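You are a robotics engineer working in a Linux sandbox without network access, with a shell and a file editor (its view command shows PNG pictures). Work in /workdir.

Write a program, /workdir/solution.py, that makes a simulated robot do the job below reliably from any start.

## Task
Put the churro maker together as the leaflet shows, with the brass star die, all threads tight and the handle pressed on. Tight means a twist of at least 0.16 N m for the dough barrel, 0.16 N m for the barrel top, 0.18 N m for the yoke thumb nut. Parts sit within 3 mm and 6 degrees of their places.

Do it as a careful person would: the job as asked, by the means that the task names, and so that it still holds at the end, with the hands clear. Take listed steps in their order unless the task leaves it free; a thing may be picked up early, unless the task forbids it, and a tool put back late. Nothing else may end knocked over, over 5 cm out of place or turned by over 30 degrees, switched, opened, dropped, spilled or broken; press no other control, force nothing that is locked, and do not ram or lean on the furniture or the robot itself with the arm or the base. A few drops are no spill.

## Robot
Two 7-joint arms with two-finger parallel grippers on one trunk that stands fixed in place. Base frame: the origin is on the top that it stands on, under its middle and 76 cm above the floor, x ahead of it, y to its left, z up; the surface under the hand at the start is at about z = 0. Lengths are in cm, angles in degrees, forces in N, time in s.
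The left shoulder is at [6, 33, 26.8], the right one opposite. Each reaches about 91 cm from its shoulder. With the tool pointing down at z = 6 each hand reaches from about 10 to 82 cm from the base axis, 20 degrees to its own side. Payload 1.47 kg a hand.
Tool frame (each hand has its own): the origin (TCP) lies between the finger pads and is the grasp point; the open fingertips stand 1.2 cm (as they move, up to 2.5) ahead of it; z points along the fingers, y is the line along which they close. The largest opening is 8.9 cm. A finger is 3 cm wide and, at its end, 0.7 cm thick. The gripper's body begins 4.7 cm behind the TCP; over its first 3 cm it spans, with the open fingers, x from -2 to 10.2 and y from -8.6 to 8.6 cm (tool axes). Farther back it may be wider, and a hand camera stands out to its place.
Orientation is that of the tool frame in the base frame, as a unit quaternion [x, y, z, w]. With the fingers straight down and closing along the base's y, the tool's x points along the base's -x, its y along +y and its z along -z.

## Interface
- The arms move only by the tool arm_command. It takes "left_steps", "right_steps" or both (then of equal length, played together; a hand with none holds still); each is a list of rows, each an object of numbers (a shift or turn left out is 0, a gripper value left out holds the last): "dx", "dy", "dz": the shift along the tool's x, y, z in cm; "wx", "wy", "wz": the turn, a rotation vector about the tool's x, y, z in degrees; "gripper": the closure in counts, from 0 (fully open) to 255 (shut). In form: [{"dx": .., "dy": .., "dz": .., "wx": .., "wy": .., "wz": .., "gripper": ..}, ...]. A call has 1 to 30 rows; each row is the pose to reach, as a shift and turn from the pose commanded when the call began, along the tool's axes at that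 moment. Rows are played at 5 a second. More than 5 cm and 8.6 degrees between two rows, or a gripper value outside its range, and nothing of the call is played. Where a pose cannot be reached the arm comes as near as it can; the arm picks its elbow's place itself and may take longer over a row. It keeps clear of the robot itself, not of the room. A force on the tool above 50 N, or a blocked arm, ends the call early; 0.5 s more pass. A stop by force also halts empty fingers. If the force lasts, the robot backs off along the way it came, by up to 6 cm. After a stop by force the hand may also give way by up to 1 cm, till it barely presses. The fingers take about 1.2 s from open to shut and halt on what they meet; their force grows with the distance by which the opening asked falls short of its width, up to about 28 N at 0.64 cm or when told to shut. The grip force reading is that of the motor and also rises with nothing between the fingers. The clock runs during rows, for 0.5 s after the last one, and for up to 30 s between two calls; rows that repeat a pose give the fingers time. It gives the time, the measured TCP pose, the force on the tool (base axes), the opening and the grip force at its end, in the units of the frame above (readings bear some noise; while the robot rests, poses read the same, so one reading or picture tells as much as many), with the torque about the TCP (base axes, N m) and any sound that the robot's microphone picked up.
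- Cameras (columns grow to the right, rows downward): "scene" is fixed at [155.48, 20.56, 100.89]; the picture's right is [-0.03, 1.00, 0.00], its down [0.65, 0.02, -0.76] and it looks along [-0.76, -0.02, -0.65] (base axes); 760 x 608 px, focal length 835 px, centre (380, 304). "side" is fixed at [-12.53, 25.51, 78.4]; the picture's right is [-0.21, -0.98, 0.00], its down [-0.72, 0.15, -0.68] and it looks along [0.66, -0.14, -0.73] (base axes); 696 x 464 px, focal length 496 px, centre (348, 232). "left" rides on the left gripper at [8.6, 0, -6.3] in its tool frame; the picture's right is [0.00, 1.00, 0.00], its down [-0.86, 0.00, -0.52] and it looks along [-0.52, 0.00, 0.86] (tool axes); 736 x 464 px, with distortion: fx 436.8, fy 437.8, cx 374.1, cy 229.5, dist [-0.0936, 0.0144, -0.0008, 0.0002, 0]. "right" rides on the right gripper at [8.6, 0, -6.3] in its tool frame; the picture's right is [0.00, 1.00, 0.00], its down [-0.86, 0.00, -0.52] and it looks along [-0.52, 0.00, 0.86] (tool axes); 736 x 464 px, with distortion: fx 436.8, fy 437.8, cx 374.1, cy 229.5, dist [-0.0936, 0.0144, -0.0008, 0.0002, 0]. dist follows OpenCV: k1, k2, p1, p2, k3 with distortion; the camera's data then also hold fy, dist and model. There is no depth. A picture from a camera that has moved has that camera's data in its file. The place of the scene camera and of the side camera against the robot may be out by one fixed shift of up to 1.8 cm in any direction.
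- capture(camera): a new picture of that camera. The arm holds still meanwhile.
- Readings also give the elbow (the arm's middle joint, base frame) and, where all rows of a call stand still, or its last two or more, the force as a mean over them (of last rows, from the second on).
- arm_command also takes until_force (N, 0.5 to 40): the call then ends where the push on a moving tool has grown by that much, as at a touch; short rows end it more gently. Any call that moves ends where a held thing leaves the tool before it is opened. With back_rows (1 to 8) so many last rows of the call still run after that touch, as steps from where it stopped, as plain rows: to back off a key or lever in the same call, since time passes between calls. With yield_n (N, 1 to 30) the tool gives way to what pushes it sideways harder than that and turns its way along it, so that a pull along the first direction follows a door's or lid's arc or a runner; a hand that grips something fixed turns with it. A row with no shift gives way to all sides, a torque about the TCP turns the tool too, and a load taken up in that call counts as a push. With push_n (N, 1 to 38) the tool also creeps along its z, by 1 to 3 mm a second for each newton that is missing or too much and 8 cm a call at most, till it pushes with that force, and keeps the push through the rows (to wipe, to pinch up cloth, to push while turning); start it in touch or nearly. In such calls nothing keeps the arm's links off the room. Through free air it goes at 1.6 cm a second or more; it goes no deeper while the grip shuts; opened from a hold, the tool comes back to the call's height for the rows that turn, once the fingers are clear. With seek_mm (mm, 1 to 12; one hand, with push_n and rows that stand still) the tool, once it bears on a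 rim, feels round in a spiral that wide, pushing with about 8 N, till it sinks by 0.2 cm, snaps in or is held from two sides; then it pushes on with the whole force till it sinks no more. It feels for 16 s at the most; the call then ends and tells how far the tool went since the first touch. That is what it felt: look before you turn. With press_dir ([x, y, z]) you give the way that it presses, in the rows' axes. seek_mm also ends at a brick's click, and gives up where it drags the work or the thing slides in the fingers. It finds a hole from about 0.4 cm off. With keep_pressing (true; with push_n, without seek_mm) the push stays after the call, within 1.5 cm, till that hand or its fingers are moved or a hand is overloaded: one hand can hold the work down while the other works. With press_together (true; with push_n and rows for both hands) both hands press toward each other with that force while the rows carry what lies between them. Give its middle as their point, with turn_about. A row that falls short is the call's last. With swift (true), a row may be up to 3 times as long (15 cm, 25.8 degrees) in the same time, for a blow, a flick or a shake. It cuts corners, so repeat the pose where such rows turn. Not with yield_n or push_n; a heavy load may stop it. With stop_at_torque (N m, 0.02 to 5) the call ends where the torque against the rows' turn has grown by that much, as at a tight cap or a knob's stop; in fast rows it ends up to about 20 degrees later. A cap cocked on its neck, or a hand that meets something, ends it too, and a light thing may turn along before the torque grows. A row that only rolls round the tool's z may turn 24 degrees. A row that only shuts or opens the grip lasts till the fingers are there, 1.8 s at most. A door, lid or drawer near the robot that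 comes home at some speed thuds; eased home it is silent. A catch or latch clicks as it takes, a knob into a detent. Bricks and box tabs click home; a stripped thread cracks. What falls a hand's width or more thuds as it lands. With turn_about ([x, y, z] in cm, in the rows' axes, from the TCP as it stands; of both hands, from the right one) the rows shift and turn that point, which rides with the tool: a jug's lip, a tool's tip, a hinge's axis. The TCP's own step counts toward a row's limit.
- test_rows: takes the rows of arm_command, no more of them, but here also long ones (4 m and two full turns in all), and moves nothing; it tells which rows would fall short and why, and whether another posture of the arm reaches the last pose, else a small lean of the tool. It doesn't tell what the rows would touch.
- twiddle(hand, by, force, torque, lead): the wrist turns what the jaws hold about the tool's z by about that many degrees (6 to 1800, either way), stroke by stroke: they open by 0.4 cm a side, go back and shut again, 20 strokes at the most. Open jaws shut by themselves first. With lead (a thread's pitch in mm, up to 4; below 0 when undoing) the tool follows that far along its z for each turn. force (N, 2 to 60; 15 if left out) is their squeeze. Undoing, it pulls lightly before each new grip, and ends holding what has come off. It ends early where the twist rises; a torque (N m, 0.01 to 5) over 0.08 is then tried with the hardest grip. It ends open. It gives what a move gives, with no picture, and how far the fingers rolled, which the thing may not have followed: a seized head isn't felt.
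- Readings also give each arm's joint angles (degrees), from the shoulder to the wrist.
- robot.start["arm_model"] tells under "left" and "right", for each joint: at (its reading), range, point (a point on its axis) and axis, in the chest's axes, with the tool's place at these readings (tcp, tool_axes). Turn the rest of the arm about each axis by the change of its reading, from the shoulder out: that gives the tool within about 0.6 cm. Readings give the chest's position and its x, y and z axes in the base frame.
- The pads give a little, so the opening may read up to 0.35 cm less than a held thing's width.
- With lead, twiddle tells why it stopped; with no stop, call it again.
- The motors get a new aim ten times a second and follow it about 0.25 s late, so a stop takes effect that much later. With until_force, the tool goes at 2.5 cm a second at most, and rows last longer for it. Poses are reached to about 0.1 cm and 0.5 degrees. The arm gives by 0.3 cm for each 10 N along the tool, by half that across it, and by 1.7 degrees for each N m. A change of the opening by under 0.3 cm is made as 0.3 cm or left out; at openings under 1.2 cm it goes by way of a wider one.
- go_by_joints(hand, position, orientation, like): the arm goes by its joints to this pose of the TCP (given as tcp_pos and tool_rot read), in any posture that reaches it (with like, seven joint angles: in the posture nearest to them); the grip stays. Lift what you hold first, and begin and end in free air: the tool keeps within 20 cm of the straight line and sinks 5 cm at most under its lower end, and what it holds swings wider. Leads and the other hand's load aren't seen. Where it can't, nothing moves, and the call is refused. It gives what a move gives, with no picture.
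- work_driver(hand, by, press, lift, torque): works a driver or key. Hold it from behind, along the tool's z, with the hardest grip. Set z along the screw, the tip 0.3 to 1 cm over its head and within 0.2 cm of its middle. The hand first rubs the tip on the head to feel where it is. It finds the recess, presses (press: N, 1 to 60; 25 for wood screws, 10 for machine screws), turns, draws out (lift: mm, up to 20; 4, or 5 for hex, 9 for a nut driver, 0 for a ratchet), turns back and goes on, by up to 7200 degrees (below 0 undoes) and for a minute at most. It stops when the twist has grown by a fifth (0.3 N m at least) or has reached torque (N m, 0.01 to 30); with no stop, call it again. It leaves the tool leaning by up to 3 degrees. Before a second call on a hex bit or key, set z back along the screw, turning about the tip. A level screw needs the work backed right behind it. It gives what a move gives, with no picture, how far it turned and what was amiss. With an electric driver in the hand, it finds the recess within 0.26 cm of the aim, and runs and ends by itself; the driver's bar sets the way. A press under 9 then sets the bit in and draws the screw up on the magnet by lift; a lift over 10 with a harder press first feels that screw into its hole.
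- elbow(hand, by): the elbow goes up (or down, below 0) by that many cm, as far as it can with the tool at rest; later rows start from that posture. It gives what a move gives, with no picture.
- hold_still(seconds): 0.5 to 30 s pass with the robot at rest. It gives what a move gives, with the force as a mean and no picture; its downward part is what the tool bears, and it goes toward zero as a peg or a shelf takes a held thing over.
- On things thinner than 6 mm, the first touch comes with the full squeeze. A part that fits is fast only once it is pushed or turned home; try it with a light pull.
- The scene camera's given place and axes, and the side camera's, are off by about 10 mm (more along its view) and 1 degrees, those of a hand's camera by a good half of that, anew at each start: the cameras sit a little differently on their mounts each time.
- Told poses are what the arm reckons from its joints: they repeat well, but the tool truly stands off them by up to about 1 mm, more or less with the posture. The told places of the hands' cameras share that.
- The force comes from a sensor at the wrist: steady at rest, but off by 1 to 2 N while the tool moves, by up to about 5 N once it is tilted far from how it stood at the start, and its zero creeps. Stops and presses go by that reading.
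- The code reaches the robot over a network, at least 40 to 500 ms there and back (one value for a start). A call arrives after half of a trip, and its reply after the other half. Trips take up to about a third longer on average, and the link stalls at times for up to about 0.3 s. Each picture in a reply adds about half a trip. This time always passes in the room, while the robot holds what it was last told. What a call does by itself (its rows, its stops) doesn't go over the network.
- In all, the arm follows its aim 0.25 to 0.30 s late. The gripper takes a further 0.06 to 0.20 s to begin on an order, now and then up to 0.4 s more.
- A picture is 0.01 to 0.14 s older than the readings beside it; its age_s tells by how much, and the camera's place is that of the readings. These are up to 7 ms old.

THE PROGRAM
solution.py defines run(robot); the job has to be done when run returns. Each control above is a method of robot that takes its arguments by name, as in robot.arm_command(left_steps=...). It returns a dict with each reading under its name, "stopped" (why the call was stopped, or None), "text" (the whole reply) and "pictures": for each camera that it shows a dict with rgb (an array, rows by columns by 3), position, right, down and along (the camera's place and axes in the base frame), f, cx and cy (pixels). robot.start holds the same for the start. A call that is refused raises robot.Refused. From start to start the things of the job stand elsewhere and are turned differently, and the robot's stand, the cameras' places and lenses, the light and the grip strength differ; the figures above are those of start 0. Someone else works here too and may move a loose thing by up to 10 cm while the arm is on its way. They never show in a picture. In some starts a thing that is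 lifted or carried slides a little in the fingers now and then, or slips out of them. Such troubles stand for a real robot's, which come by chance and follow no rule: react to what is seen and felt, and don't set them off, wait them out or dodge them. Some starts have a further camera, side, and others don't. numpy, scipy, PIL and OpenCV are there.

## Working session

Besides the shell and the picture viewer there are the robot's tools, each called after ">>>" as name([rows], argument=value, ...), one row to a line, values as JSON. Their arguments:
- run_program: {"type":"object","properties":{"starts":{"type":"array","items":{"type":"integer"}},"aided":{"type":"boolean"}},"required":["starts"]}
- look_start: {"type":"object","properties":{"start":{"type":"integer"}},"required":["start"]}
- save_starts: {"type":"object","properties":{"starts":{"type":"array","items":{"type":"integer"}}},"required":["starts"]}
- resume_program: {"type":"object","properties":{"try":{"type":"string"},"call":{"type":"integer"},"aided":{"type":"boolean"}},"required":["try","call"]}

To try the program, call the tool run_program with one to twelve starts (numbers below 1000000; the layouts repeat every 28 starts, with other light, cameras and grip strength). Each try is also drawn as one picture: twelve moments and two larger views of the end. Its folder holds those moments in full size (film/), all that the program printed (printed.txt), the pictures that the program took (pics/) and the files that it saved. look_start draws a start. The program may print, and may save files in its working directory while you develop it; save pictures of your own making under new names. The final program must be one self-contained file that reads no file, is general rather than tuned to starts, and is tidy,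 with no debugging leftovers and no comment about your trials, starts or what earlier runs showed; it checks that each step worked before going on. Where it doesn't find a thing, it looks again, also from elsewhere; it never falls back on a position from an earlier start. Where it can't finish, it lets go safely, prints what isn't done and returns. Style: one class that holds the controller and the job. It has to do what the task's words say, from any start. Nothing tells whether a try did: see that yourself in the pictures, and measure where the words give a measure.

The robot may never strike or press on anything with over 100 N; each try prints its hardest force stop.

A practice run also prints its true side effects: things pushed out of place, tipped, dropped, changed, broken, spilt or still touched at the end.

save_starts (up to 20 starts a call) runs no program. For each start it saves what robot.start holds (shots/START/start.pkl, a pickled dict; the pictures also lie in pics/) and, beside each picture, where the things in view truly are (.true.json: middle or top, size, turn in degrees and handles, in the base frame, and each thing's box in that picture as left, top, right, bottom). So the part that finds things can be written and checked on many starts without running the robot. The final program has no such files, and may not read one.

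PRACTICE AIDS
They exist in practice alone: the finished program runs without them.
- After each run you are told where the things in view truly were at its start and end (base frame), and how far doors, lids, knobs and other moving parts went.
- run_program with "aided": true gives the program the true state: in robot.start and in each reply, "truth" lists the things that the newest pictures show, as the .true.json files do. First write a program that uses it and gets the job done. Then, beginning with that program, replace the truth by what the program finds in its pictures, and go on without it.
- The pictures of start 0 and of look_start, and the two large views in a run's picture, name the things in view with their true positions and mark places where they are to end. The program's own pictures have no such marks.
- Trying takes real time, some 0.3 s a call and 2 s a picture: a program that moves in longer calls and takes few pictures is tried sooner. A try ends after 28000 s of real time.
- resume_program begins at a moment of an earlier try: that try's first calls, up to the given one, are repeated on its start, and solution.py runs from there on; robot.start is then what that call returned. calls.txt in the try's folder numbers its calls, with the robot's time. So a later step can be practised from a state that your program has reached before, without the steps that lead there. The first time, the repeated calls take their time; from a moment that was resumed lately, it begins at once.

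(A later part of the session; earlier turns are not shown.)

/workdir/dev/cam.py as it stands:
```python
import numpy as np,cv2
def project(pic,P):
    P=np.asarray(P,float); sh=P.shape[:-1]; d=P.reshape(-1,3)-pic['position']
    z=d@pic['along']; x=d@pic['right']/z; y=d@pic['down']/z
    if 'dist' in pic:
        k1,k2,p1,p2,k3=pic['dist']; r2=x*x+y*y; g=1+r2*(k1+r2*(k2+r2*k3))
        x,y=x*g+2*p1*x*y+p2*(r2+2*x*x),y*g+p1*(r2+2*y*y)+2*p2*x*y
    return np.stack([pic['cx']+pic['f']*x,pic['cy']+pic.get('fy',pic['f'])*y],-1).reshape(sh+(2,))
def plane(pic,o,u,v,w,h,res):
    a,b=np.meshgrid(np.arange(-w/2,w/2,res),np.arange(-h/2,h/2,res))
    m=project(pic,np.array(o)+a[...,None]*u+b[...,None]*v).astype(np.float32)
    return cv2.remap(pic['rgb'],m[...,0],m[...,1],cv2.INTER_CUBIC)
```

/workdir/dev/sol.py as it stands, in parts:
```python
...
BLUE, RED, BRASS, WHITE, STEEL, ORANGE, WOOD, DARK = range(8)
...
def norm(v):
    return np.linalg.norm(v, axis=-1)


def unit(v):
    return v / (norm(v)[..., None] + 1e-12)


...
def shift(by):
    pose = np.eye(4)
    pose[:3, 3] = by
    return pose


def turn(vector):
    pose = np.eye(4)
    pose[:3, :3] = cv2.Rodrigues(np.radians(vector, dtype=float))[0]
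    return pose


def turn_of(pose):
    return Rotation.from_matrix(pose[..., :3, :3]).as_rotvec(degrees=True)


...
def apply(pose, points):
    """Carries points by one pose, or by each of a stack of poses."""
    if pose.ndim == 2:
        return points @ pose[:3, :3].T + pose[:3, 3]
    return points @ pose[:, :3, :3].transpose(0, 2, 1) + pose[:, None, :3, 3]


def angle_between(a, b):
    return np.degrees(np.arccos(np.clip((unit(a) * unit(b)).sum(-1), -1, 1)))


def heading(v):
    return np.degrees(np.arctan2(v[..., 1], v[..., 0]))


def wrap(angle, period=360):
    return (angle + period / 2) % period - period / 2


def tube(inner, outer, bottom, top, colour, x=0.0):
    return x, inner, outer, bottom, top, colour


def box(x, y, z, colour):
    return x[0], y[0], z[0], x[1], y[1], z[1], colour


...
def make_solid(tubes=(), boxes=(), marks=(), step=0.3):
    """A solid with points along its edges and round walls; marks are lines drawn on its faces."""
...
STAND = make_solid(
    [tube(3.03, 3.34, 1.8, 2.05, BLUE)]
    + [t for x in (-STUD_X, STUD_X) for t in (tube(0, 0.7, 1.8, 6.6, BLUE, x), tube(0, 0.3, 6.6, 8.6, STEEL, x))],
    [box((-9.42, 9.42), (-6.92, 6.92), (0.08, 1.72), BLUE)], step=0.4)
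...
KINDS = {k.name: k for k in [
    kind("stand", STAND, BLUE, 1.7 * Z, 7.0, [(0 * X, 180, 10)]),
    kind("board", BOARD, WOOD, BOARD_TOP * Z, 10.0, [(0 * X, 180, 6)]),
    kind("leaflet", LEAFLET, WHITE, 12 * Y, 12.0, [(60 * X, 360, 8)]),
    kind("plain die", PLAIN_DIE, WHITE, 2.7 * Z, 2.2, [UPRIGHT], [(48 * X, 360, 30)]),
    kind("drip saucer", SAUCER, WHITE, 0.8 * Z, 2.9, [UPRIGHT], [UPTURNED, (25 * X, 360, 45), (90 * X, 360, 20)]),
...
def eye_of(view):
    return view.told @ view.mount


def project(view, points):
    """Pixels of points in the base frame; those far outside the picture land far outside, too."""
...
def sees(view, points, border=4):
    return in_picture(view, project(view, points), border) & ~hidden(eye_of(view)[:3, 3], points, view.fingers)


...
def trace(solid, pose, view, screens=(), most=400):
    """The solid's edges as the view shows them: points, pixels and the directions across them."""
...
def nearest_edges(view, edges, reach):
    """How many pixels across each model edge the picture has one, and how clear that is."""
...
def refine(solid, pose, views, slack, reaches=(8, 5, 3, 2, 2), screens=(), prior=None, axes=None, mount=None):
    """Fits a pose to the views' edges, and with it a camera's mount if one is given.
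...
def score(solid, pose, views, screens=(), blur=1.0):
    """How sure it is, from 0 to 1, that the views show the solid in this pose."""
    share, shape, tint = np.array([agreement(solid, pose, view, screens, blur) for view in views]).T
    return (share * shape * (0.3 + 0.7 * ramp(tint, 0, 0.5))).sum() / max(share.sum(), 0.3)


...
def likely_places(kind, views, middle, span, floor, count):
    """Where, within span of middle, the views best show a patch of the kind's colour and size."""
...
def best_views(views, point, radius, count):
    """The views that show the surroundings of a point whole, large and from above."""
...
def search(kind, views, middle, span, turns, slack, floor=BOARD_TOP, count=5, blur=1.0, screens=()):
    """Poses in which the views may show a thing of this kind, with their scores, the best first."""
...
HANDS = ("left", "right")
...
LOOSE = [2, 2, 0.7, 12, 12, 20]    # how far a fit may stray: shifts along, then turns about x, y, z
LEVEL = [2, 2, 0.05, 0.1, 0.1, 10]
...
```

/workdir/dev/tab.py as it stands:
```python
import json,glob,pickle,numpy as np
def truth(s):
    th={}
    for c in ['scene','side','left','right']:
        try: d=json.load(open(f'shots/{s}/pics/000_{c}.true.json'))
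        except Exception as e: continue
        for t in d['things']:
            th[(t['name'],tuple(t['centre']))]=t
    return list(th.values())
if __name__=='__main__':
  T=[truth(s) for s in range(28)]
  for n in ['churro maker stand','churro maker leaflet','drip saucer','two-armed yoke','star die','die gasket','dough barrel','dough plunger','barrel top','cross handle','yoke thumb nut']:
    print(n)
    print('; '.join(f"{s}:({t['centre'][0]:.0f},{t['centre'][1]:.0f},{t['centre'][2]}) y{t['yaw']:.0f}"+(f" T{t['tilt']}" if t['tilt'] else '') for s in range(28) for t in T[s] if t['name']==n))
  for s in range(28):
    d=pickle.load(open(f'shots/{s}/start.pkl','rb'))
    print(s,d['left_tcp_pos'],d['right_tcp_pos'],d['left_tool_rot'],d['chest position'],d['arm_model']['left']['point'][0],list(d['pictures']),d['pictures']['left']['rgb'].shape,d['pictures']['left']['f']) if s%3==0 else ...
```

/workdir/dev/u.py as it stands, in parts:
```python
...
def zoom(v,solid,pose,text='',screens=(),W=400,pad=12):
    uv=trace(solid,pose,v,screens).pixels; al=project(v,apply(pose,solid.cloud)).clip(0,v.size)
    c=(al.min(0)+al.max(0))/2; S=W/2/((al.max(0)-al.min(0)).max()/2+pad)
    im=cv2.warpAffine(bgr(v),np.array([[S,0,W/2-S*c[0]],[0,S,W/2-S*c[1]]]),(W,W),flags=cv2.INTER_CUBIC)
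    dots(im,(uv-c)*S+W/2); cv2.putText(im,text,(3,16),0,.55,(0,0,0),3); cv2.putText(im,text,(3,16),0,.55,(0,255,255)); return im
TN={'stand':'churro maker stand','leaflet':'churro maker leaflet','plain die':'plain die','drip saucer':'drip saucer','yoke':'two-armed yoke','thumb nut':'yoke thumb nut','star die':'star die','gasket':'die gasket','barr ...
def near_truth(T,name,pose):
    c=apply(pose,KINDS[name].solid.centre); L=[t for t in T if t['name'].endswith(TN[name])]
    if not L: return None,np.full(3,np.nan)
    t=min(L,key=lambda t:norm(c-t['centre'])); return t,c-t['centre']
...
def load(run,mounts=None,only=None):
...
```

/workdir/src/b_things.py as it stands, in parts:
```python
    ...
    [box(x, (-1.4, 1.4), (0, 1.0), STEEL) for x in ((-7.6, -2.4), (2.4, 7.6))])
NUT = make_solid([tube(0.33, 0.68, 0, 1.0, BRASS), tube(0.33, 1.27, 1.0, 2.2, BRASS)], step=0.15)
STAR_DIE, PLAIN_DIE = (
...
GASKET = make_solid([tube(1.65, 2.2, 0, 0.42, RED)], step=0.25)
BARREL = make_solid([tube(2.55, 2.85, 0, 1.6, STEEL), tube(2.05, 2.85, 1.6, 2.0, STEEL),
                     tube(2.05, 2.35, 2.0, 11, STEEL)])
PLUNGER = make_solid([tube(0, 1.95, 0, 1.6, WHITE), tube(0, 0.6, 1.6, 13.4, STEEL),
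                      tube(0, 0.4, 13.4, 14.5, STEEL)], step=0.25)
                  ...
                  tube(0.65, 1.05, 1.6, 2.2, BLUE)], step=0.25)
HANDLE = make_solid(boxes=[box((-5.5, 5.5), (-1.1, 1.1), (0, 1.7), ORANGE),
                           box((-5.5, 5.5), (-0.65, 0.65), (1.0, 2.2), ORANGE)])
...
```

```bash
cd /workdir && cat > dev/t.py <<'E'
from u import *
V,T,M=load('009_start29')
print([(v.n,v.hand[0],round(v.told[2,3])) for v in V])
for t in T: print({k:v for k,v in t.items() if k not in('box',)})
E
python3 dev/t.py | cut -c1-330; cat dev/mont.py dev/mock.py
```

```text
[(5, 's', 95), (7, 'l', 36), (9, 'l', 36), (11, 'l', 36), (13, 'l', 42), (15, 'l', 40), (17, 'l', 40), (19, 'l', 42), (21, 'l', 42), (23, 'l', 42), (25, 'l', 24), (27, 'l', 24), (29, 'l', 24), (32, 'r', 29), (34, 'r', 36), (36, 'r', 29), (38, 'r', 17), (40, 'r', 24), (42, 'r', 17)]
{'name': 'churro maker stand', 'centre': [53.3, 36.5, 4.4], 'size': [19.0, 14.0, 8.7], 'yaw': 32.0, 'tilt': 0, 'foot_top_z': [0.0, 8.7]}
{'name': 'drip saucer', 'centre': [39.3, 23.2, 1.7], 'size': [5.8, 5.8, 1.6], 'yaw': 55.0, 'tilt': 0, 'foot_top_z': [0.9, 2.5]}
{'name': 'two-armed yoke', 'centre': [22.3, 26.5, 1.8], 'size': [15.2, 5.8, 1.8], 'yaw': 146.0, 'tilt': 0, 'foot_top_z': [0.9, 2.7]}
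{'name': 'star die', 'centre': [46.4, 3.6, 1.6], 'size': [4.4, 4.4, 3.1], 'yaw': 105.0, 'tilt': 48, 'foot_top_z': [-1.7, 4.9]}
{'name': 'die gasket', 'centre': [33.6, 15.0, 1.9], 'size': [4.4, 4.4, 0.5], 'yaw': 55.0, 'tilt': 0, 'foot_top_z': [1.6, 2.1]}
{'name': 'dough plunger', 'centre': [71.5, 56.5, 8.2], 'size': [3.9, 3.9, 14.6], 'yaw': -165.0, 'tilt': 0, 'foot_top_z': [0.9, 15.5]}
{'name': 'yoke thumb nut', 'centre': [55.0, 72.7, 2.0], 'size': [2.6, 2.6, 2.2], 'yaw': 12.0, 'tilt': 0, 'foot_top_z': [0.9, 3.1]}
{'name': 'yoke thumb nut', 'centre': [66.6, 73.6, 2.0], 'size': [2.6, 2.6, 2.2], 'yaw': -140.0, 'tilt': 0, 'foot_top_z': [0.9, 3.1]}
{'name': 'dough barrel', 'centre': [54.7, 64.3, 6.4], 'size': [5.8, 5.8, 11.0], 'yaw': 55.0, 'tilt': 0, 'foot_top_z': [0.9, 11.9]}
{'name': 'barrel top', 'centre': [79.9, 72.4, 1.1], 'size': [5.6, 5.6, 2.2], 'yaw': -95.0, 'tilt': 0, 'foot_top_z': [0.0, 2.2]}
{'name': 'cross handle', 'centre': [64.9, 64.2, 2.0], 'size': [11.0, 2.2, 2.2], 'yaw': -133.0, 'tilt': 0, 'foot_top_z': [0.9, 3.1]}
{'name': 'plain die', 'centre': [47.5, 17.5, 2.6], 'size': [4.4, 4.4, 3.1], 'yaw': 55.0, 'tilt': 0, 'foot_top_z': [1.0, 4.1]}
{'name': 'churro die board', 'centre': [35.6, 19.7, 1.2], 'size': [20.0, 33.0, 2.4], 'yaw': 55.0, 'tilt': 0, 'foot_top_z': [0.0, 2.4]}
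{'name': 'churro maker leaflet', 'centre': [27.2, 68.5, 13.3], 'size': [42.0, 19.3, 26.5], 'yaw': 45.0, 'tilt': 0, 'foot_top_z': [0.0, 26.5]}
{'name': 'churro barrel board', 'centre': [65.5, 62.3, 0.7], 'size': [20.0, 33.0, 1.4], 'yaw': 55.0, 'tilt': 0, 'foot_top_z': [0.0, 1.4]}
import sys,cv2,numpy as np
def mont(files,cols,w,out):
    ims=[]
    for f in files:
        im=cv2.imread(f) if isinstance(f,str) else f
        im=cv2.resize(im,(w,int(im.shape[0]*w/im.shape[1])),interpolation=cv2.INTER_AREA if im.shape[1]>w else cv2.INTER_CUBIC)
        if isinstance(f,str): cv2.putText(im,f[-32:],(4,14),0,0.45,(0,255,255),1)
        ims.append(im)
    h=max(i.shape[0] for i in ims)
    ims=[np.pad(i,((0,h-i.shape[0]),(0,0),(0,0))) for i in ims]
    while len(ims)%cols: ims.append(np.zeros_like(ims[0]))
    cv2.imwrite(out,np.vstack([np.hstack(ims[i:i+cols]) for i in range(0,len(ims),cols)]))
if __name__=='__main__':
    mont(sys.argv[4:],int(sys.argv[2]),int(sys.argv[3]),sys.argv[1])
from u import *
class Mock:
    class Refused(Exception): pass
    def __init__(s,n):
        s.start=start(n); s.start['truth']=truth(n); s.arms={h:make_arm(s.start['arm_model'][h],np.array([0,0,26.8])) for h in HANDS}
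        s.q={h:np.array(s.start[h+'_joint angles']) for h in HANDS}; s.w={h:8.88 for h in HANDS}; s.T={h:forward(s.arms[h],s.q[h][None])[0][0] for h in HANDS}; s.clock=0
    def reply(s,stopped=None,text=''):
        o=dict(stopped=stopped,text=text,clock=s.clock,pictures={})
        for h in HANDS:
            o.update({h+'_tcp_pos':s.T[h][:3,3].round(2).tolist(),h+'_tool_rot':Rotation.from_matrix(s.T[h][:3,:3]).as_quat().tolist(),h+'_joint angles':s.q[h].round(1).tolist(),h+'_opening':round(s.w[h],2),h+'_finger_force':0,h+'_contact_force':[0,0,0],h+'_torque':[0,0,0]})
        return o
    def go_by_joints(s,hand,position,orientation,like):
        s.clock+=1+(abs(np.array(like)-s.q[hand])).max()/50; s.q[hand]=np.array(like); s.T[hand]=forward(s.arms[hand],s.q[hand][None])[0][0]; return s.reply()
    def hold_still(s,seconds): return s.reply()
    def arm_command(s,left_steps=None,right_steps=None,**k):
        h,rows=('left',left_steps) if left_steps else('right',right_steps); r=rows[-1]; s.clock+=.8+.2*len(rows); assert len(rows)<=30
        s.T[h]=s.T[h]@shift([r.get(a,0) for a in('dx','dy','dz')])@turn(np.array([r.get(a,0) for a in('wx','wy','wz')]))
        q,ok=solve(s.arms[h],s.T[h][None]); s.q[h]=q[0]
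        if not ok[0] and abs(q[0,6])<166: print('   mock: rows out of reach',s.T[h][:3,3])
        for r in rows:
            if 'gripper' in r: s.w[h]=8.9*(1-r['gripper']/255)
        return s.reply()
    def capture(s,camera):
        p=dict(s.start['pictures'][camera])
        if camera in HANDS: E=s.T[camera]@CAMERA; p.update(right=E[:3,0],down=E[:3,1],along=E[:3,2],position=E[:3,3])
        return dict(pictures={camera:p},text='')
```

```bash
cd /workdir && cat > dev/t.py <<'E'
from u import *
from scipy.optimize import least_squares
k=KINDS['stand']
def cal(views,mount,guess):
    poses=[]
    for v in views:
        r=search(k,[v],guess[:3,3],8,[turn(a*Z)@shift(-guess[:3,3])@guess for a in(-5,0,5)],[2,2,1,1,1,10],0.,1,1.5)
        poses.append(r[0][1])
    pts=STAND.cloud[::20]; seen=[project(v,apply(p,pts)) for v,p in zip(views,poses)]
    def place(x):
        mount[:]=shift(x[:3])@turn(x[3:6]); return guess@shift([x[6],x[7],0])@turn(x[8]*Z)
    def miss(x):
        P=apply(place(x),pts); return np.r_[x[:6]*2,np.ravel([project(v,P)-s for v,s in zip(views,seen)])]
    pose=place(least_squares(miss,np.zeros(9),loss='soft_l1').x)
    return refine(STAND,pose,views,LEVEL,mount=mount)
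out={}
for s in (29,31,32,37,40,44,45,49,50,55):
    V,T,M=load(f'009_start{s}'); t=[t for t in T if t['name']==TN['stand']][0]
    g=search(k,[V[0]],np.array([45,15,0]),65,k.usual,LEVEL,0.,4,1.5)[0][1]; g=shift(g[:3,3]*[1,1,0])@turn(heading(g[:,0])*Z)
    for h in HANDS:
        W=[v for v in V if v.hand==h]; t0=time.time()
        if len(W)<6: continue
        p=cal(W[:3],M[h],g); a=np.r_[p[:3,3]-[*t['centre'][:2],0],M[h][:3,3],turn_of(M[h])]
        p=refine(STAND,p,W[:3]+W[-3:],LEVEL,(12,8,5,3,2,2,2),mount=M[h])
        print(s,h[0],'hi',a[:6],'all',np.r_[p[:3,3]-[*t['centre'][:2],0],wrap(heading(p[:,0])-t['yaw'],180)],np.r_[M[h][:3,3],turn_of(M[h])],np.array([score(STAND,p,[v]) for v in W[:3]+W[-3:]]),round(time.time()-t0,1))
        if h=='left': out[s]=(M,p)
pickle.dump(out,open('dev/cal.pkl','wb'))
E
python3 dev/t.py
```

```text
29 l hi [-0.11  0.03  0.01 -0.22  0.41  1.12] all [-0.07  0.03  0.02  0.7 ] [-0.4   0.52  1.32 -0.34  0.24  0.18] [0.79 0.8  0.81 0.76 0.79 0.74] 0.4
29 r hi [ 0.01 -0.06 -0.   -0.24  0.2  -0.19] all [ 0.03 -0.04 -0.    0.67] [-0.29  0.08 -0.15 -0.7   0.35  0.5 ] [0.79 0.74 0.76 0.47 0.82 0.8 ] 0.4
31 l hi [-0.03  0.04 -0.01 -0.01 -0.18 -0.73] all [-0.03  0.05 -0.01  0.28] [-0.08 -0.1  -0.77 -0.3   0.26  0.18] [0.8  0.78 0.78 0.63 0.7  0.79] 0.4
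31 r hi [-0.09  0.05  0.01 -0.11  0.13  1.06] all [-0.07  0.03  0.01 -0.47] [-0.22  0.3   1.06  0.12  0.18  0.23] [0.77 0.78 0.71 0.7  0.76 0.75] 0.4
32 l hi [-0.11  0.02 -0.    0.01 -0.14 -0.2 ] all [-0.13  0.04 -0.   -0.82] [-0.03  0.01 -0.2  -0.22  0.02  0.02] [0.77 0.78 0.72 0.73 0.73 0.66] 0.4
32 r hi [-0.04 -0.    0.   -0.18 -0.03  0.47] all [-0.02  0.02  0.01 -0.41] [-0.21 -0.07  0.42 -0.62  0.02 -0.06] [0.72 0.83 0.72 0.76 0.72 0.77] 0.4
37 l hi [-0.08  0.    0.   -0.58  0.4   0.75] all [-0.09 -0.01  0.01 -0.32] [-0.6   0.49  0.78 -0.69  0.06  0.14] [0.8  0.77 0.84 0.8  0.71 0.58] 0.4
37 r hi [-0.07  0.    0.   -0.67 -0.23  0.12] all [-0.07  0.01  0.    0.3 ] [-0.72 -0.16  0.09 -0.26 -0.27  0.08] [0.64 0.82 0.72 0.71 0.76 0.73] 0.4
40 l hi [-0.01  0.06  0.   -0.29 -0.14  0.49] all [-0.01  0.05  0.01 -0.17] [-0.3   0.    0.5  -0.1  -0.16 -0.08] [0.75 0.82 0.79 0.69 0.81 0.67] 0.4
40 r hi [ 0.07 -0.02  0.   -0.03 -0.11  0.41] all [ 0.07  0.    0.01 -0.53] [ 0.    0.02  0.46 -0.27 -0.31 -0.21] [0.81 0.83 0.74 0.71 0.71 0.81] 0.4
44 l hi [-0.08  0.03 -0.    0.03 -0.29 -0.36] all [-0.11  0.01 -0.   -0.35] [ 0.11 -0.23 -0.43 -0.14 -0.05 -0.06] [0.83 0.74 0.78 0.77 0.71 0.77] 0.4Traceback (most recent call last):
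  File "/workdir/dev/t.py", line 23, in <module>
    p=cal(W[:3],M[h],g); a=np.r_[p[:3,3]-[*t['centre'][:2],0],M[h][:3,3],turn_of(M[h])]
  File "/workdir/dev/t.py", line 8, in cal
    poses.append(r[0][1])
                 ~^^^
IndexError: list index out of range
```

```bash
cd /workdir && sed -i "s/        if h=='left': out\[s\]=(M,p)/        if h=='left': out[s]=(M,p); g=p/" dev/t.py && python3 dev/t.py | tail -10; cat dev/meas.py | head -50
```

```text
44 l hi [-0.08  0.03 -0.    0.03 -0.29 -0.36] all [-0.11  0.01 -0.   -0.35] [ 0.11 -0.23 -0.43 -0.14 -0.05 -0.06] [0.83 0.74 0.78 0.77 0.71 0.77] 0.4
44 r hi [-0.09 -0.09 -0.01  0.26  0.65 -0.59] all [-0.08 -0.07 -0.02 -0.22] [ 0.02  0.99 -0.62  0.19  0.47  0.29] [0.81 0.8  0.78 0.71 0.73 0.77] 0.4
45 l hi [ 0.01 -0.04 -0.01  0.06  0.1  -0.57] all [ 0.02 -0.09 -0.01 -0.57] [-0.17  0.19 -0.61 -0.14  0.56  0.34] [0.8  0.79 0.81 0.78 0.72 0.82] 0.4
45 r hi [-0.06  0.09 -0.01  0.08  0.33  0.65] all [-0.02  0.08 -0.   -0.01] [ 0.11  0.37  0.84 -0.27 -0.02 -0.02] [0.66 0.78 0.75 0.74 0.72 0.61] 0.4
49 l hi [-0.24  0.15  0.01  0.78 -0.39  0.5 ] all [-0.21  0.1   0.01  0.24] [ 0.89 -0.21  0.5   0.48  0.24  0.01] [0.76 0.79 0.57 0.65 0.59 0.72] 0.4
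49 r hi [-0.16 -0.02  0.01  0.59 -0.42  0.09] all [-0.07  0.02  0.02  0.35] [ 0.57 -0.5   0.08  0.46  0.37  0.05] [0.76 0.75 0.76 0.71 0.78 0.79] 0.4
50 l hi [ 0.03  0.01 -0.   -0.    0.59 -0.02] all [ 0.04  0.   -0.01  0.22] [-0.17  0.79  0.01 -0.34  0.57  0.38] [0.66 0.75 0.74 0.66 0.72 0.68] 0.4
50 r hi [-0.   -0.02 -0.01 -0.39 -0.57 -0.53] all [ 0.   -0.03 -0.01  0.08] [-0.43 -0.39 -0.55  0.14 -0.03  0.06] [0.79 0.75 0.83 0.79 0.74 0.8 ] 0.4
55 l hi [ 0.02 -0.04 -0.   -0.12 -0.03 -0.32] all [ 0.02 -0.06 -0.01  0.04] [-0.06 -0.19 -0.39 -1.   -0.22 -0.12] [0.8  0.79 0.83 0.81 0.71 0.8 ] 0.4
55 r hi [-0.01 -0.02  0.   -0.14 -0.44  0.4 ] all [-0.04 -0.02  0.04 -0.14] [-0.2  -0.28  0.58  0.38  0.33  0.05] [0.65 0.78 0.73 0.69 0.67 0.57] 0.4
# measuring tool: joint fit of hand-eye, poses and dimensions
import pickle,sys,numpy as np,cv2
from scipy.spatial.transform import Rotation as Rot
sys.path.insert(0,'dev')
from cam import project
from mont import mont
np.set_printoptions(precision=3,suppress=True,linewidth=170)
def campic(p,he):
    q=dict(p); R=np.c_[p['right'],p['down'],p['along']]
    q['position']=p['position']+R@he[:3]; R=R@Rot.from_rotvec(he[3:]/20).as_matrix()
    q['right'],q['down'],q['along']=R.T; return q
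def blocked(tubes,boxes,c,P,eps=0.03):
    D=P-c; out=np.zeros(len(P),bool)
    for cx,cy,ri,ro,z0,z1 in tubes:
        dz=np.where(abs(D[:,2])<1e-9,1e-9,D[:,2])
        ta=(z0+eps-c[2])/dz; tb=(z1-eps-c[2])/dz
        t0=np.clip(np.minimum(ta,tb),0,1); t1=np.clip(np.maximum(ta,tb),0,1)
        o=c[:2]-[cx,cy]; d=D[:,:2]
        tm=np.clip(-(d@o)/((d*d).sum(1)+1e-12),t0,t1)
        r=lambda t:np.linalg.norm(o+t[:,None]*d,axis=1)
        out|=(t1>t0)&(r(tm)<ro-eps)&((np.maximum(r(t0),r(t1))>ri+eps)|(ri==0))
    for b in boxes:
        lo=np.array(b[:3])+eps; hi=np.array(b[3:])-eps; d=np.where(abs(D)<1e-9,1e-9,D)
        ta=(lo-c)/d; tb=(hi-c)/d
        out|=np.minimum(np.maximum(ta,tb).min(1),1)>np.maximum(np.minimum(ta,tb).max(1),0)
    return out
def circ(r,z,cx=0,cy=0,n=48):
    a=np.arange(n)*2*np.pi/n
    return np.c_[cx+r*np.cos(a),cy+r*np.sin(a),np.full(n,z)],np.c_[-np.sin(a),np.cos(a),0*a]
def line(a,b,n=16):
    a=np.array(a,float);b=np.array(b,float);t=(np.arange(n)+.5)/n
    return a+t[:,None]*(b-a),np.tile((b-a)/np.linalg.norm(b-a),(n,1))
def sil(c,r,z0,z1,cx=0,cy=0,n=8):
    o=c[:2]-[cx,cy]; d=np.linalg.norm(o); a=np.arctan2(o[1],o[0]); b=np.arccos(min(r/d,1))
    L=[line([cx+r*np.cos(a+s*b),cy+r*np.sin(a+s*b),z0],[cx+r*np.cos(a+s*b),cy+r*np.sin(a+s*b),z1],n) for s in(-1,1)]
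    return np.vstack([l[0] for l in L]),np.vstack([l[1] for l in L])
def search(p,uv,t,L):
    if 'f32' not in p: p['f32']=cv2.GaussianBlur(p['rgb'].astype(np.float32),(0,0),0.6)
    n=np.c_[-t[:,1],t[:,0]]; s=np.arange(-L-1,L+1.01,.5)
    acc=0
    for k in(-1.5,0,1.5):
        m=(uv[:,None]+s[None,:,None]*n[:,None]+k*t[:,None]).astype(np.float32)
        acc=acc+cv2.remap(p['f32'],m[...,0],m[...,1],cv2.INTER_LINEAR,borderMode=cv2.BORDER_REPLICATE)/3
    g=np.linalg.norm(acc[:,2:]-acc[:,:-2],axis=2); s=s[1:-1]
    pk=(g[:,1:-1]>=g[:,2:])&(g[:,1:-1]>g[:,:-2]); gm=g[:,1:-1]
    sc=pk*(gm/(gm+12))*np.exp(-.5*(s[1:-1]/(L*.7))**2); j=sc.argmax(1); i=np.arange(len(j))
    a,b,c=g[i,j],g[i,j+1],g[i,j+2]
    off=s[j+1]+.5*np.clip(.5*(a-c)/np.minimum(a-2*b+c,-1e-6),-1,1)
    return uv+off[:,None]*n,n,(sc[i,j]>0)*np.clip((b-3)/12,0,1)
class Obj:
```

```bash
cd /workdir && cat >> dev/u.py <<'E'
def true_pose(t,name):
    s=KINDS[name].solid
    return shift(np.array(t['centre'])-t['size'][2]/2*Z)@turn(t['yaw']*Z)
def tiles(ims,cols,out='v/a.png'):
    while len(ims)%cols: ims.append(np.zeros_like(ims[0]))
    cv2.imwrite(out,np.vstack([np.hstack(ims[i:i+cols]) for i in range(0,len(ims),cols)]))
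E
cat > dev/t.py <<'E'
from u import *
C=pickle.load(open('dev/cal.pkl','rb')); best={}
for s in C:
    V,T,M=load(f'009_start{s}',C[s][0]); V=V[1:]
    for name in('thumb nut','barrel','plunger','barrel top','handle'):
        for t in T:
            if t['name']==TN[name] and t['tilt']==0:
                sol_=KINDS[name].solid; p=true_pose(t,name)
                for v in V:
                    if sees(v,apply(p,sol_.cloud)).all():
                        d=eye_of(v)[:3,3]-p[:3,3]
                        best.setdefault(name,[]).append((norm(d)*(.3+unit(d)[2]),zoom(v,sol_,p,f'{s}',W=300)))
ims=[]
for n,L in best.items(): ims+=[a[1] for a in sorted(L,key=lambda a:a[0])[:5]]
tiles(ims,5)
E
python3 dev/t.py
```

```text
(no output)
```

View /workdir/v/a.png

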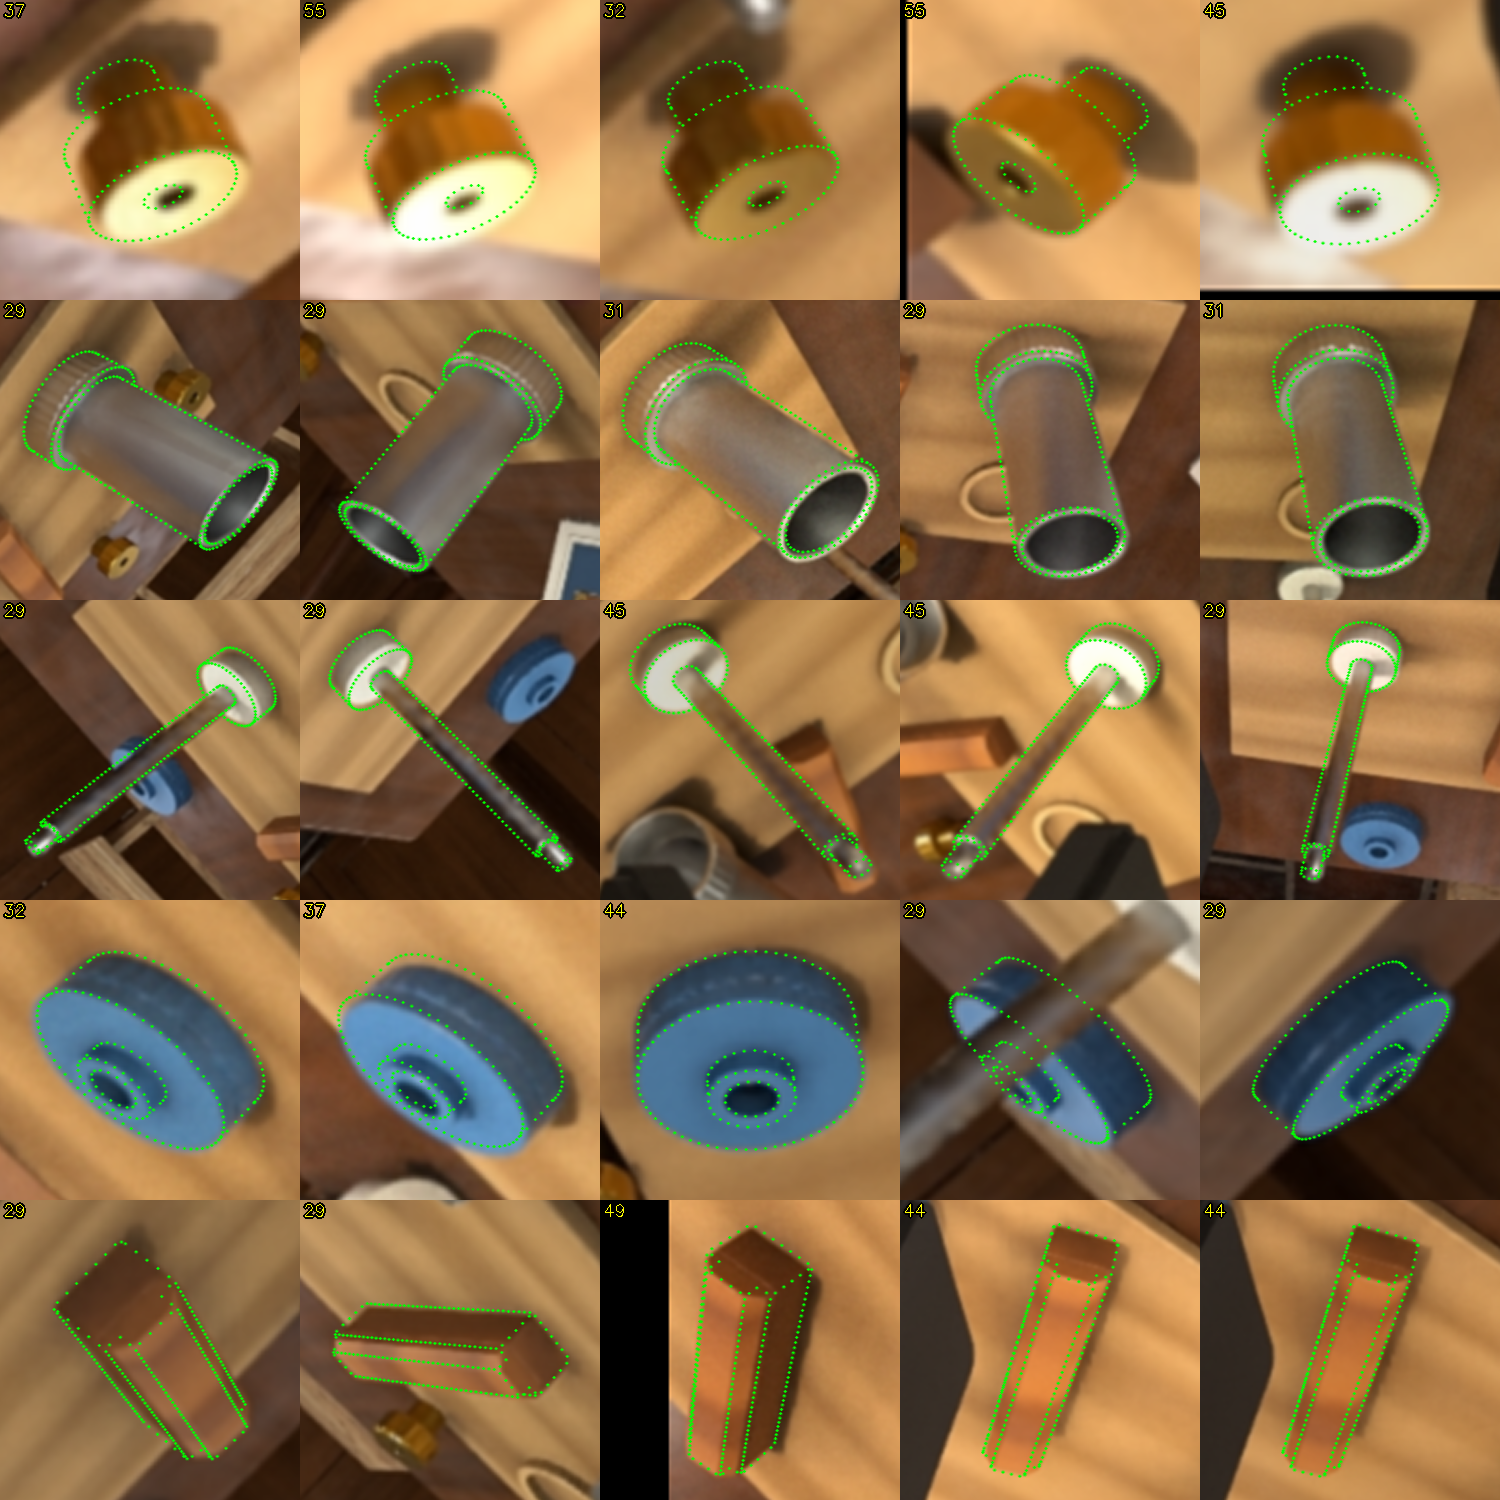

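```bash
cd /workdir && cat > dev/dims.py <<'E'
from u import *
B={'thumb nut':(dict(h=.33,rs=.68,z=1.,R=1.27,H=2.2),lambda h,rs,z,R,H:make_solid([tube(h,rs,0,z,BRASS),tube(h,R,z,H,BRASS)],step=.15)),
'barrel':(dict(R=2.85,c=2.,ri=2.05,r=2.35,H=11),lambda R,c,ri,r,H:make_solid([tube(2.55,R,0,1.2,STEEL),tube(ri,R,1.2,c,STEEL),tube(ri,r,c,H,STEEL)])),
'plunger':(dict(R=1.95,p=1.6,r=.6,z=13.4,q=.4,H=14.5),lambda R,p,r,z,q,H:make_solid([tube(0,R,0,p,WHITE),tube(0,r,p,z,STEEL),tube(0,q,z,H,STEEL)],step=.25)),
'barrel top':(dict(R=2.75,z=1.6,h=.65,b=1.05,H=2.2),lambda R,z,h,b,H:make_solid([tube(2.4,R,0,1.1,BLUE),tube(h,R,1.1,z,BLUE),tube(h,b,z,H,BLUE)],step=.25)),
'handle':(dict(L=5.5,w=1.1,z=1.7,t=.65,H=2.2),lambda L,w,z,t,H:make_solid(boxes=[box((-L,L),(-w,w),(0,z),ORANGE),box((-L,L),(-t,t),(1,H),ORANGE)])),
'star die':(dict(h=.5,n=.8,z=1.45,R=2.2,z2=2.73,b=1.58,H=3.1),lambda h,n,z,R,z2,b,H:make_solid([tube(h,n,0,z,BRASS),tube(h,R,z,z2,BRASS),tube(h,b,z2,H,BRASS)],step=.25)),
'yoke':(dict(h=1.23,R=2.9,t=1.,ci=2.3,co=2.5,H=1.8,q=.35,L=7.6,w=1.4),lambda h,R,t,ci,co,H,q,L,w:make_solid([tube(h,R,0,t,STEEL),tube(ci,co,t,H,STEEL)]+[tube(0,q,-.03,t+.03,DARK,x) for x in(-6.2,6.2)],[box(x,(-w,w),(0,t),STEEL) for x in((-L,-2.4),(2.4,L))])),
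'drip saucer':(dict(R=2.9,f=.25,r=2.72,H=1.5),lambda R,f,r,H:make_solid([tube(0,R,0,f,WHITE),tube(r,R,f,H,WHITE)])),
'gasket':(dict(r=1.65,R=2.2,H=.42),lambda r,R,H:make_solid([tube(r,R,0,H,RED)],step=.25))}
def fitdims(name,inst,slack=[1,1,.03,.1,.1,10]):
    P,mk=B[name]; P=dict(P)
    def tot(P):
        s=mk(**P); a=b=0
        for p,vs,scr in inst:
            for v in vs:
                e=trace(s,p,v,scr)
                if len(e.points)<8: continue
                m,c=nearest_edges(v,e,2); a+=(e.weight*c*np.exp(-.5*(m/.7)**2)).sum(); b+=e.weight.sum()
        return a/b
    pri=[i[0] for i in inst]
    for step in(.1,.05,.025):
        s=mk(**P); inst=[(refine(s,p,vs,slack,(4,3,2,2),scr,q),vs,scr) for (p,vs,scr),q in zip(inst,pri)]; cur=tot(P)
        for k in P:
            for d in(step,-step):
                while (n:=tot({**P,k:P[k]+d}))>cur+.0005: cur=n; P[k]+=d
    print(name,len(inst),round(cur,2),{k:round(v,3) for k,v in P.items()}); return mk(**P),inst
E
cat > dev/t.py <<'E'
from dims import *
C=pickle.load(open('dev/cal.pkl','rb')); I={}
for s in C:
    V,T,M=load(f'009_start{s}',C[s][0]); V=[v for v in V if v.hand=='left']
    for name in B:
        for t in T:
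            if t['name']==TN[name] and t['tilt']==0:
                so=KINDS[name].solid; p=true_pose(t,name); I.setdefault(name,[]).append((p,best_views(V,apply(p,so.centre),so.radius,4),()))
ims=[]
for n in B:
    so,inst=fitdims(n,I[n])
    if n in('star die','yoke'):
        L=[(norm(eye_of(v)[:3,3]-p[:3,3]),v,p) for p,vs,_ in inst for v in vs]
        ims+=[zoom(v,so,p,W=300) for _,v,p in sorted(L,key=lambda a:a[0])[:4]]
tiles(ims,4)
E
time python3 dev/t.py
```

```text
thumb nut 17 0.59 {'h': 0.28, 'rs': 0.53, 'z': 1.225, 'R': 1.27, 'H': 2.275}
barrel 3 0.56 {'R': 2.875, 'c': 2.2, 'ri': 2.05, 'r': 2.35, 'H': 11}
plunger 7 0.52 {'R': 1.925, 'p': 1.45, 'r': 0.575, 'z': 13.4, 'q': 0.4, 'H': 14.5}
barrel top 7 0.66 {'R': 2.75, 'z': 1.675, 'h': 0.625, 'b': 1.025, 'H': 2.25}
handle 6 0.59 {'L': 5.425, 'w': 1.05, 'z': 1.9, 't': 0.6, 'H': 2.3}
star die 4 0.6 {'h': 0.375, 'n': 0.675, 'z': 1.6, 'R': 2.2, 'z2': 2.88, 'b': 1.43, 'H': 3.125}
yoke 10 0.57 {'h': 1.13, 'R': 2.85, 't': 1.0, 'ci': 2.3, 'co': 2.5, 'H': 1.775, 'q': 0.325, 'L': 7.6, 'w': 1.375}
drip saucer 10 0.54 {'R': 2.9, 'f': 0.45, 'r': 2.72, 'H': 1.625}
gasket 10 0.65 {'r': 1.65, 'R': 2.175, 'H': 0.52}
real	0m14.839s
user	0m14.548s
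sys	0m0.284s
```

View /workdir/v/a.png

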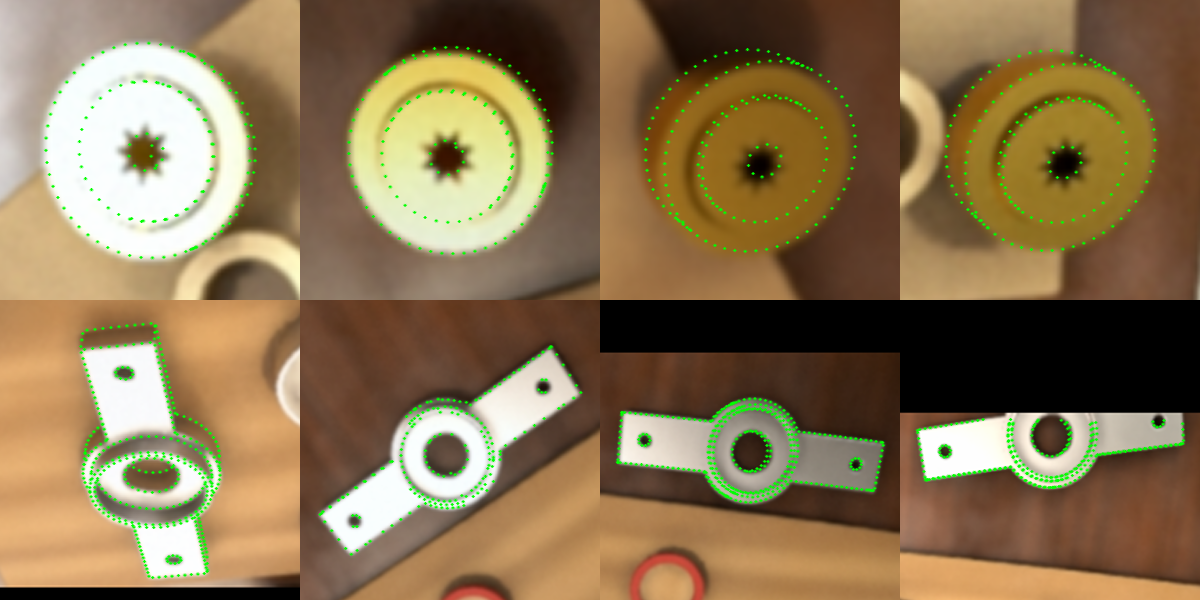

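```bash
cd /workdir && python3 - <<'E'
import re
s=open('src/b_things.py').read()
s=s.replace("tube(0.33, 0.68, 0, 1.0, BRASS), tube(0.33, 1.27, 1.0, 2.2, BRASS)","tube(0.3, 0.62, 0, 1.1, BRASS), tube(0.3, 1.27, 1.1, 2.2, BRASS)")
s=s.replace("""tube(2.55, 2.85, 0, 1.6, STEEL), tube(2.05, 2.85, 1.6, 2.0, STEEL),
                     tube(2.05, 2.35, 2.0, 11, STEEL)""","""tube(2.55, 2.88, 0, 1.6, STEEL), tube(2.05, 2.88, 1.6, 2.2, STEEL),
                     tube(2.05, 2.35, 2.2, 11, STEEL)""")
s=s.replace("tube(0, 1.95, 0, 1.6, WHITE), tube(0, 0.6, 1.6, 13.4, STEEL)","tube(0, 1.95, 0, 1.5, WHITE), tube(0, 0.6, 1.5, 13.4, STEEL)")
s=s.replace("(0, 1.7), ORANGE","(0, 1.8), ORANGE")
open('src/b_things.py','w').write(s)
E
cat > dev/t.py <<'E'
from u import *
C=pickle.load(open('dev/cal.pkl','rb'))
names=list(KINDS)[3:]; print('  ',*[f'{n[:13]:13}' for n in names]); tt={n:0 for n in names}
for s in C:
    V,T,M=load(f'009_start{s}',C[s][0]); V=[v for v in V if v.hand=='left'][:-3]; row=[]
    for n in names:
        k=KINDS[n]; t0=time.time(); r=search(k,V,C[s][1][:3,3],55,k.usual,LOOSE,count=7); tt[n]+=time.time()-t0
        good={};bad=[0]
        for a,p in r:
            t,e=near_truth(T,n,p)
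            if norm(e)<1 and abs(angle_between(p[:3,2],Z)-t['tilt'])<20: good.setdefault(id(t),(a,norm(e)))
            else: bad.append(a)
        g=min(good.values()) if len(good)==1+(n=='thumb nut') else(0,9.9)
        row.append(f'{100*g[0]:2.0f}/{100*max(bad):2.0f} e{10*g[1]:4.1f}  ')
    print(s,*row)
print({k:round(v/10,1) for k,v in tt.items()})
E
time python3 dev/t.py
```

```text
   plain die     drip saucer   yoke          thumb nut     star die      gasket        barrel        plunger       barrel top    handle       
29 75/52 e 2.4   72/18 e 3.5   63/30 e 2.2   70/24 e 2.5   31/16 e 2.2   72/ 6 e 1.2    0/68 e99.0   62/66 e 2.1   46/34 e 6.3   60/46 e 2.3  
31 81/31 e 1.9   82/28 e 2.2   71/29 e 1.2   18/30 e 6.6   48/35 e 3.0   78/ 5 e 1.0    0/45 e99.0   58/43 e 1.4   81/24 e 1.4   71/14 e 1.8  
32 61/27 e 0.3   65/24 e 4.7   70/29 e 2.2   57/43 e 2.5   40/28 e 1.8   70/ 3 e 2.0   54/31 e 2.1   56/41 e 1.8   64/23 e 1.8   48/12 e 1.7  
37 72/34 e 2.9   73/15 e 2.1    0/26 e99.0   46/43 e 1.4   55/41 e 2.9   65/ 4 e 4.0   69/35 e 1.3   62/25 e 6.6   82/18 e 2.0   51/28 e 0.5  
40 78/19 e 2.1   69/20 e 2.4   75/28 e 0.7   28/48 e 1.9   57/14 e 3.4   81/43 e 1.6    0/59 e99.0   54/39 e 2.0   85/21 e 1.6   55/28 e 2.3  
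44 80/48 e 1.6   75/33 e 3.7    0/33 e99.0    0/73 e99.0   69/48 e 1.6   83/ 6 e 0.9   70/84 e 0.9   60/63 e 5.9   87/62 e 0.9   67/31 e 1.4  
45 65/32 e 2.0   65/23 e 5.0    0/28 e99.0   25/30 e 7.5   72/34 e 2.7   79/ 5 e 1.4   59/46 e 1.5   67/32 e 0.4   50/43 e 2.6   63/43 e 4.0  
49 64/29 e 4.1   65/40 e 5.8   78/27 e 2.8    0/42 e99.0   55/24 e 4.2   44/ 4 e 6.7   69/48 e 2.3   51/31 e 2.2   66/20 e 4.1   64/34 e 3.0  
50 60/30 e 1.8   68/24 e 4.0   65/26 e 1.0   39/19 e 1.9   26/13 e 4.0   74/62 e 0.4   65/76 e 1.8   73/39 e 1.1   68/19 e 3.1   75/51 e 0.9  
55 73/21 e 1.4   71/20 e 1.6    0/26 e99.0   28/30 e 1.7   44/11 e 0.3   62/ 5 e 4.2   56/33 e 2.0   72/68 e 5.1   76/24 e 3.0   72/31 e 1.5  
{'plain die': 0.9, 'drip saucer': 0.5, 'yoke': 1.1, 'thumb nut': 1.5, 'star die': 0.8, 'gasket': 0.4, 'barrel': 0.9, 'plunger': 1.3, 'barrel top': 0.9, 'handle': 1.1}
real	1m35.294s
user	1m34.682s
sys	0m0.584s
```

```bash
cd /workdir && cat > dev/t.py <<'E'
from u import *
C=pickle.load(open('dev/cal.pkl','rb')); ims=[]
F={29:['barrel','plunger','star die'],31:['thumb nut'],37:['yoke','thumb nut'],40:['thumb nut','barrel'],44:['yoke','thumb nut','barrel','barrel top'],49:['thumb nut'],50:['gasket','barrel','star die'],55:['plunger','thumb nut']}
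for s in F:
    V,T,M=load(f'009_start{s}',C[s][0]); V=[v for v in V if v.hand=='left'][:-3]
    for n in F[s]:
        k=KINDS[n]; r=search(k,V,C[s][1][:3,3],55,k.usual,LOOSE,count=7); pl=likely_places(k,V,C[s][1][:3,3],55,.9,60)
        a,p=next((a,p) for a,p in r if norm(near_truth(T,n,p)[1])>1 or abs(angle_between(p[:3,2],Z)-near_truth(T,n,p)[0]['tilt'])>20)
        bv=best_views(V,apply(p,k.solid.centre),k.solid.radius,3); ims.append(zoom(bv[0],k.solid,p,f'{s} F {n} {a:.2f} v{len(bv)}',W=240))
        L=[]
        for t in T:
            if t['name']==TN[n]:
                g=[(a,p) for a,p in r if norm(apply(p,k.solid.centre)-t['centre'])<1] or [(0,shift(t['centre']-k.solid.centre))]
                L.append(g[0]+(t,))
        a,p,t=min(L,key=lambda l:l[0]); d=norm((pl-t['centre'])[:,:2])
        bv=best_views(V,apply(p,k.solid.centre),k.solid.radius,3); ims.append(zoom(bv[0],k.solid,p,f'T {a:.2f} rank{d.argmin()} d{d.min():.1f} v{len(bv)}',W=240))
tiles(ims,6)
E
time python3 dev/t.py
```

```text
real	0m32.913s
user	0m32.055s
sys	0m0.836s
```

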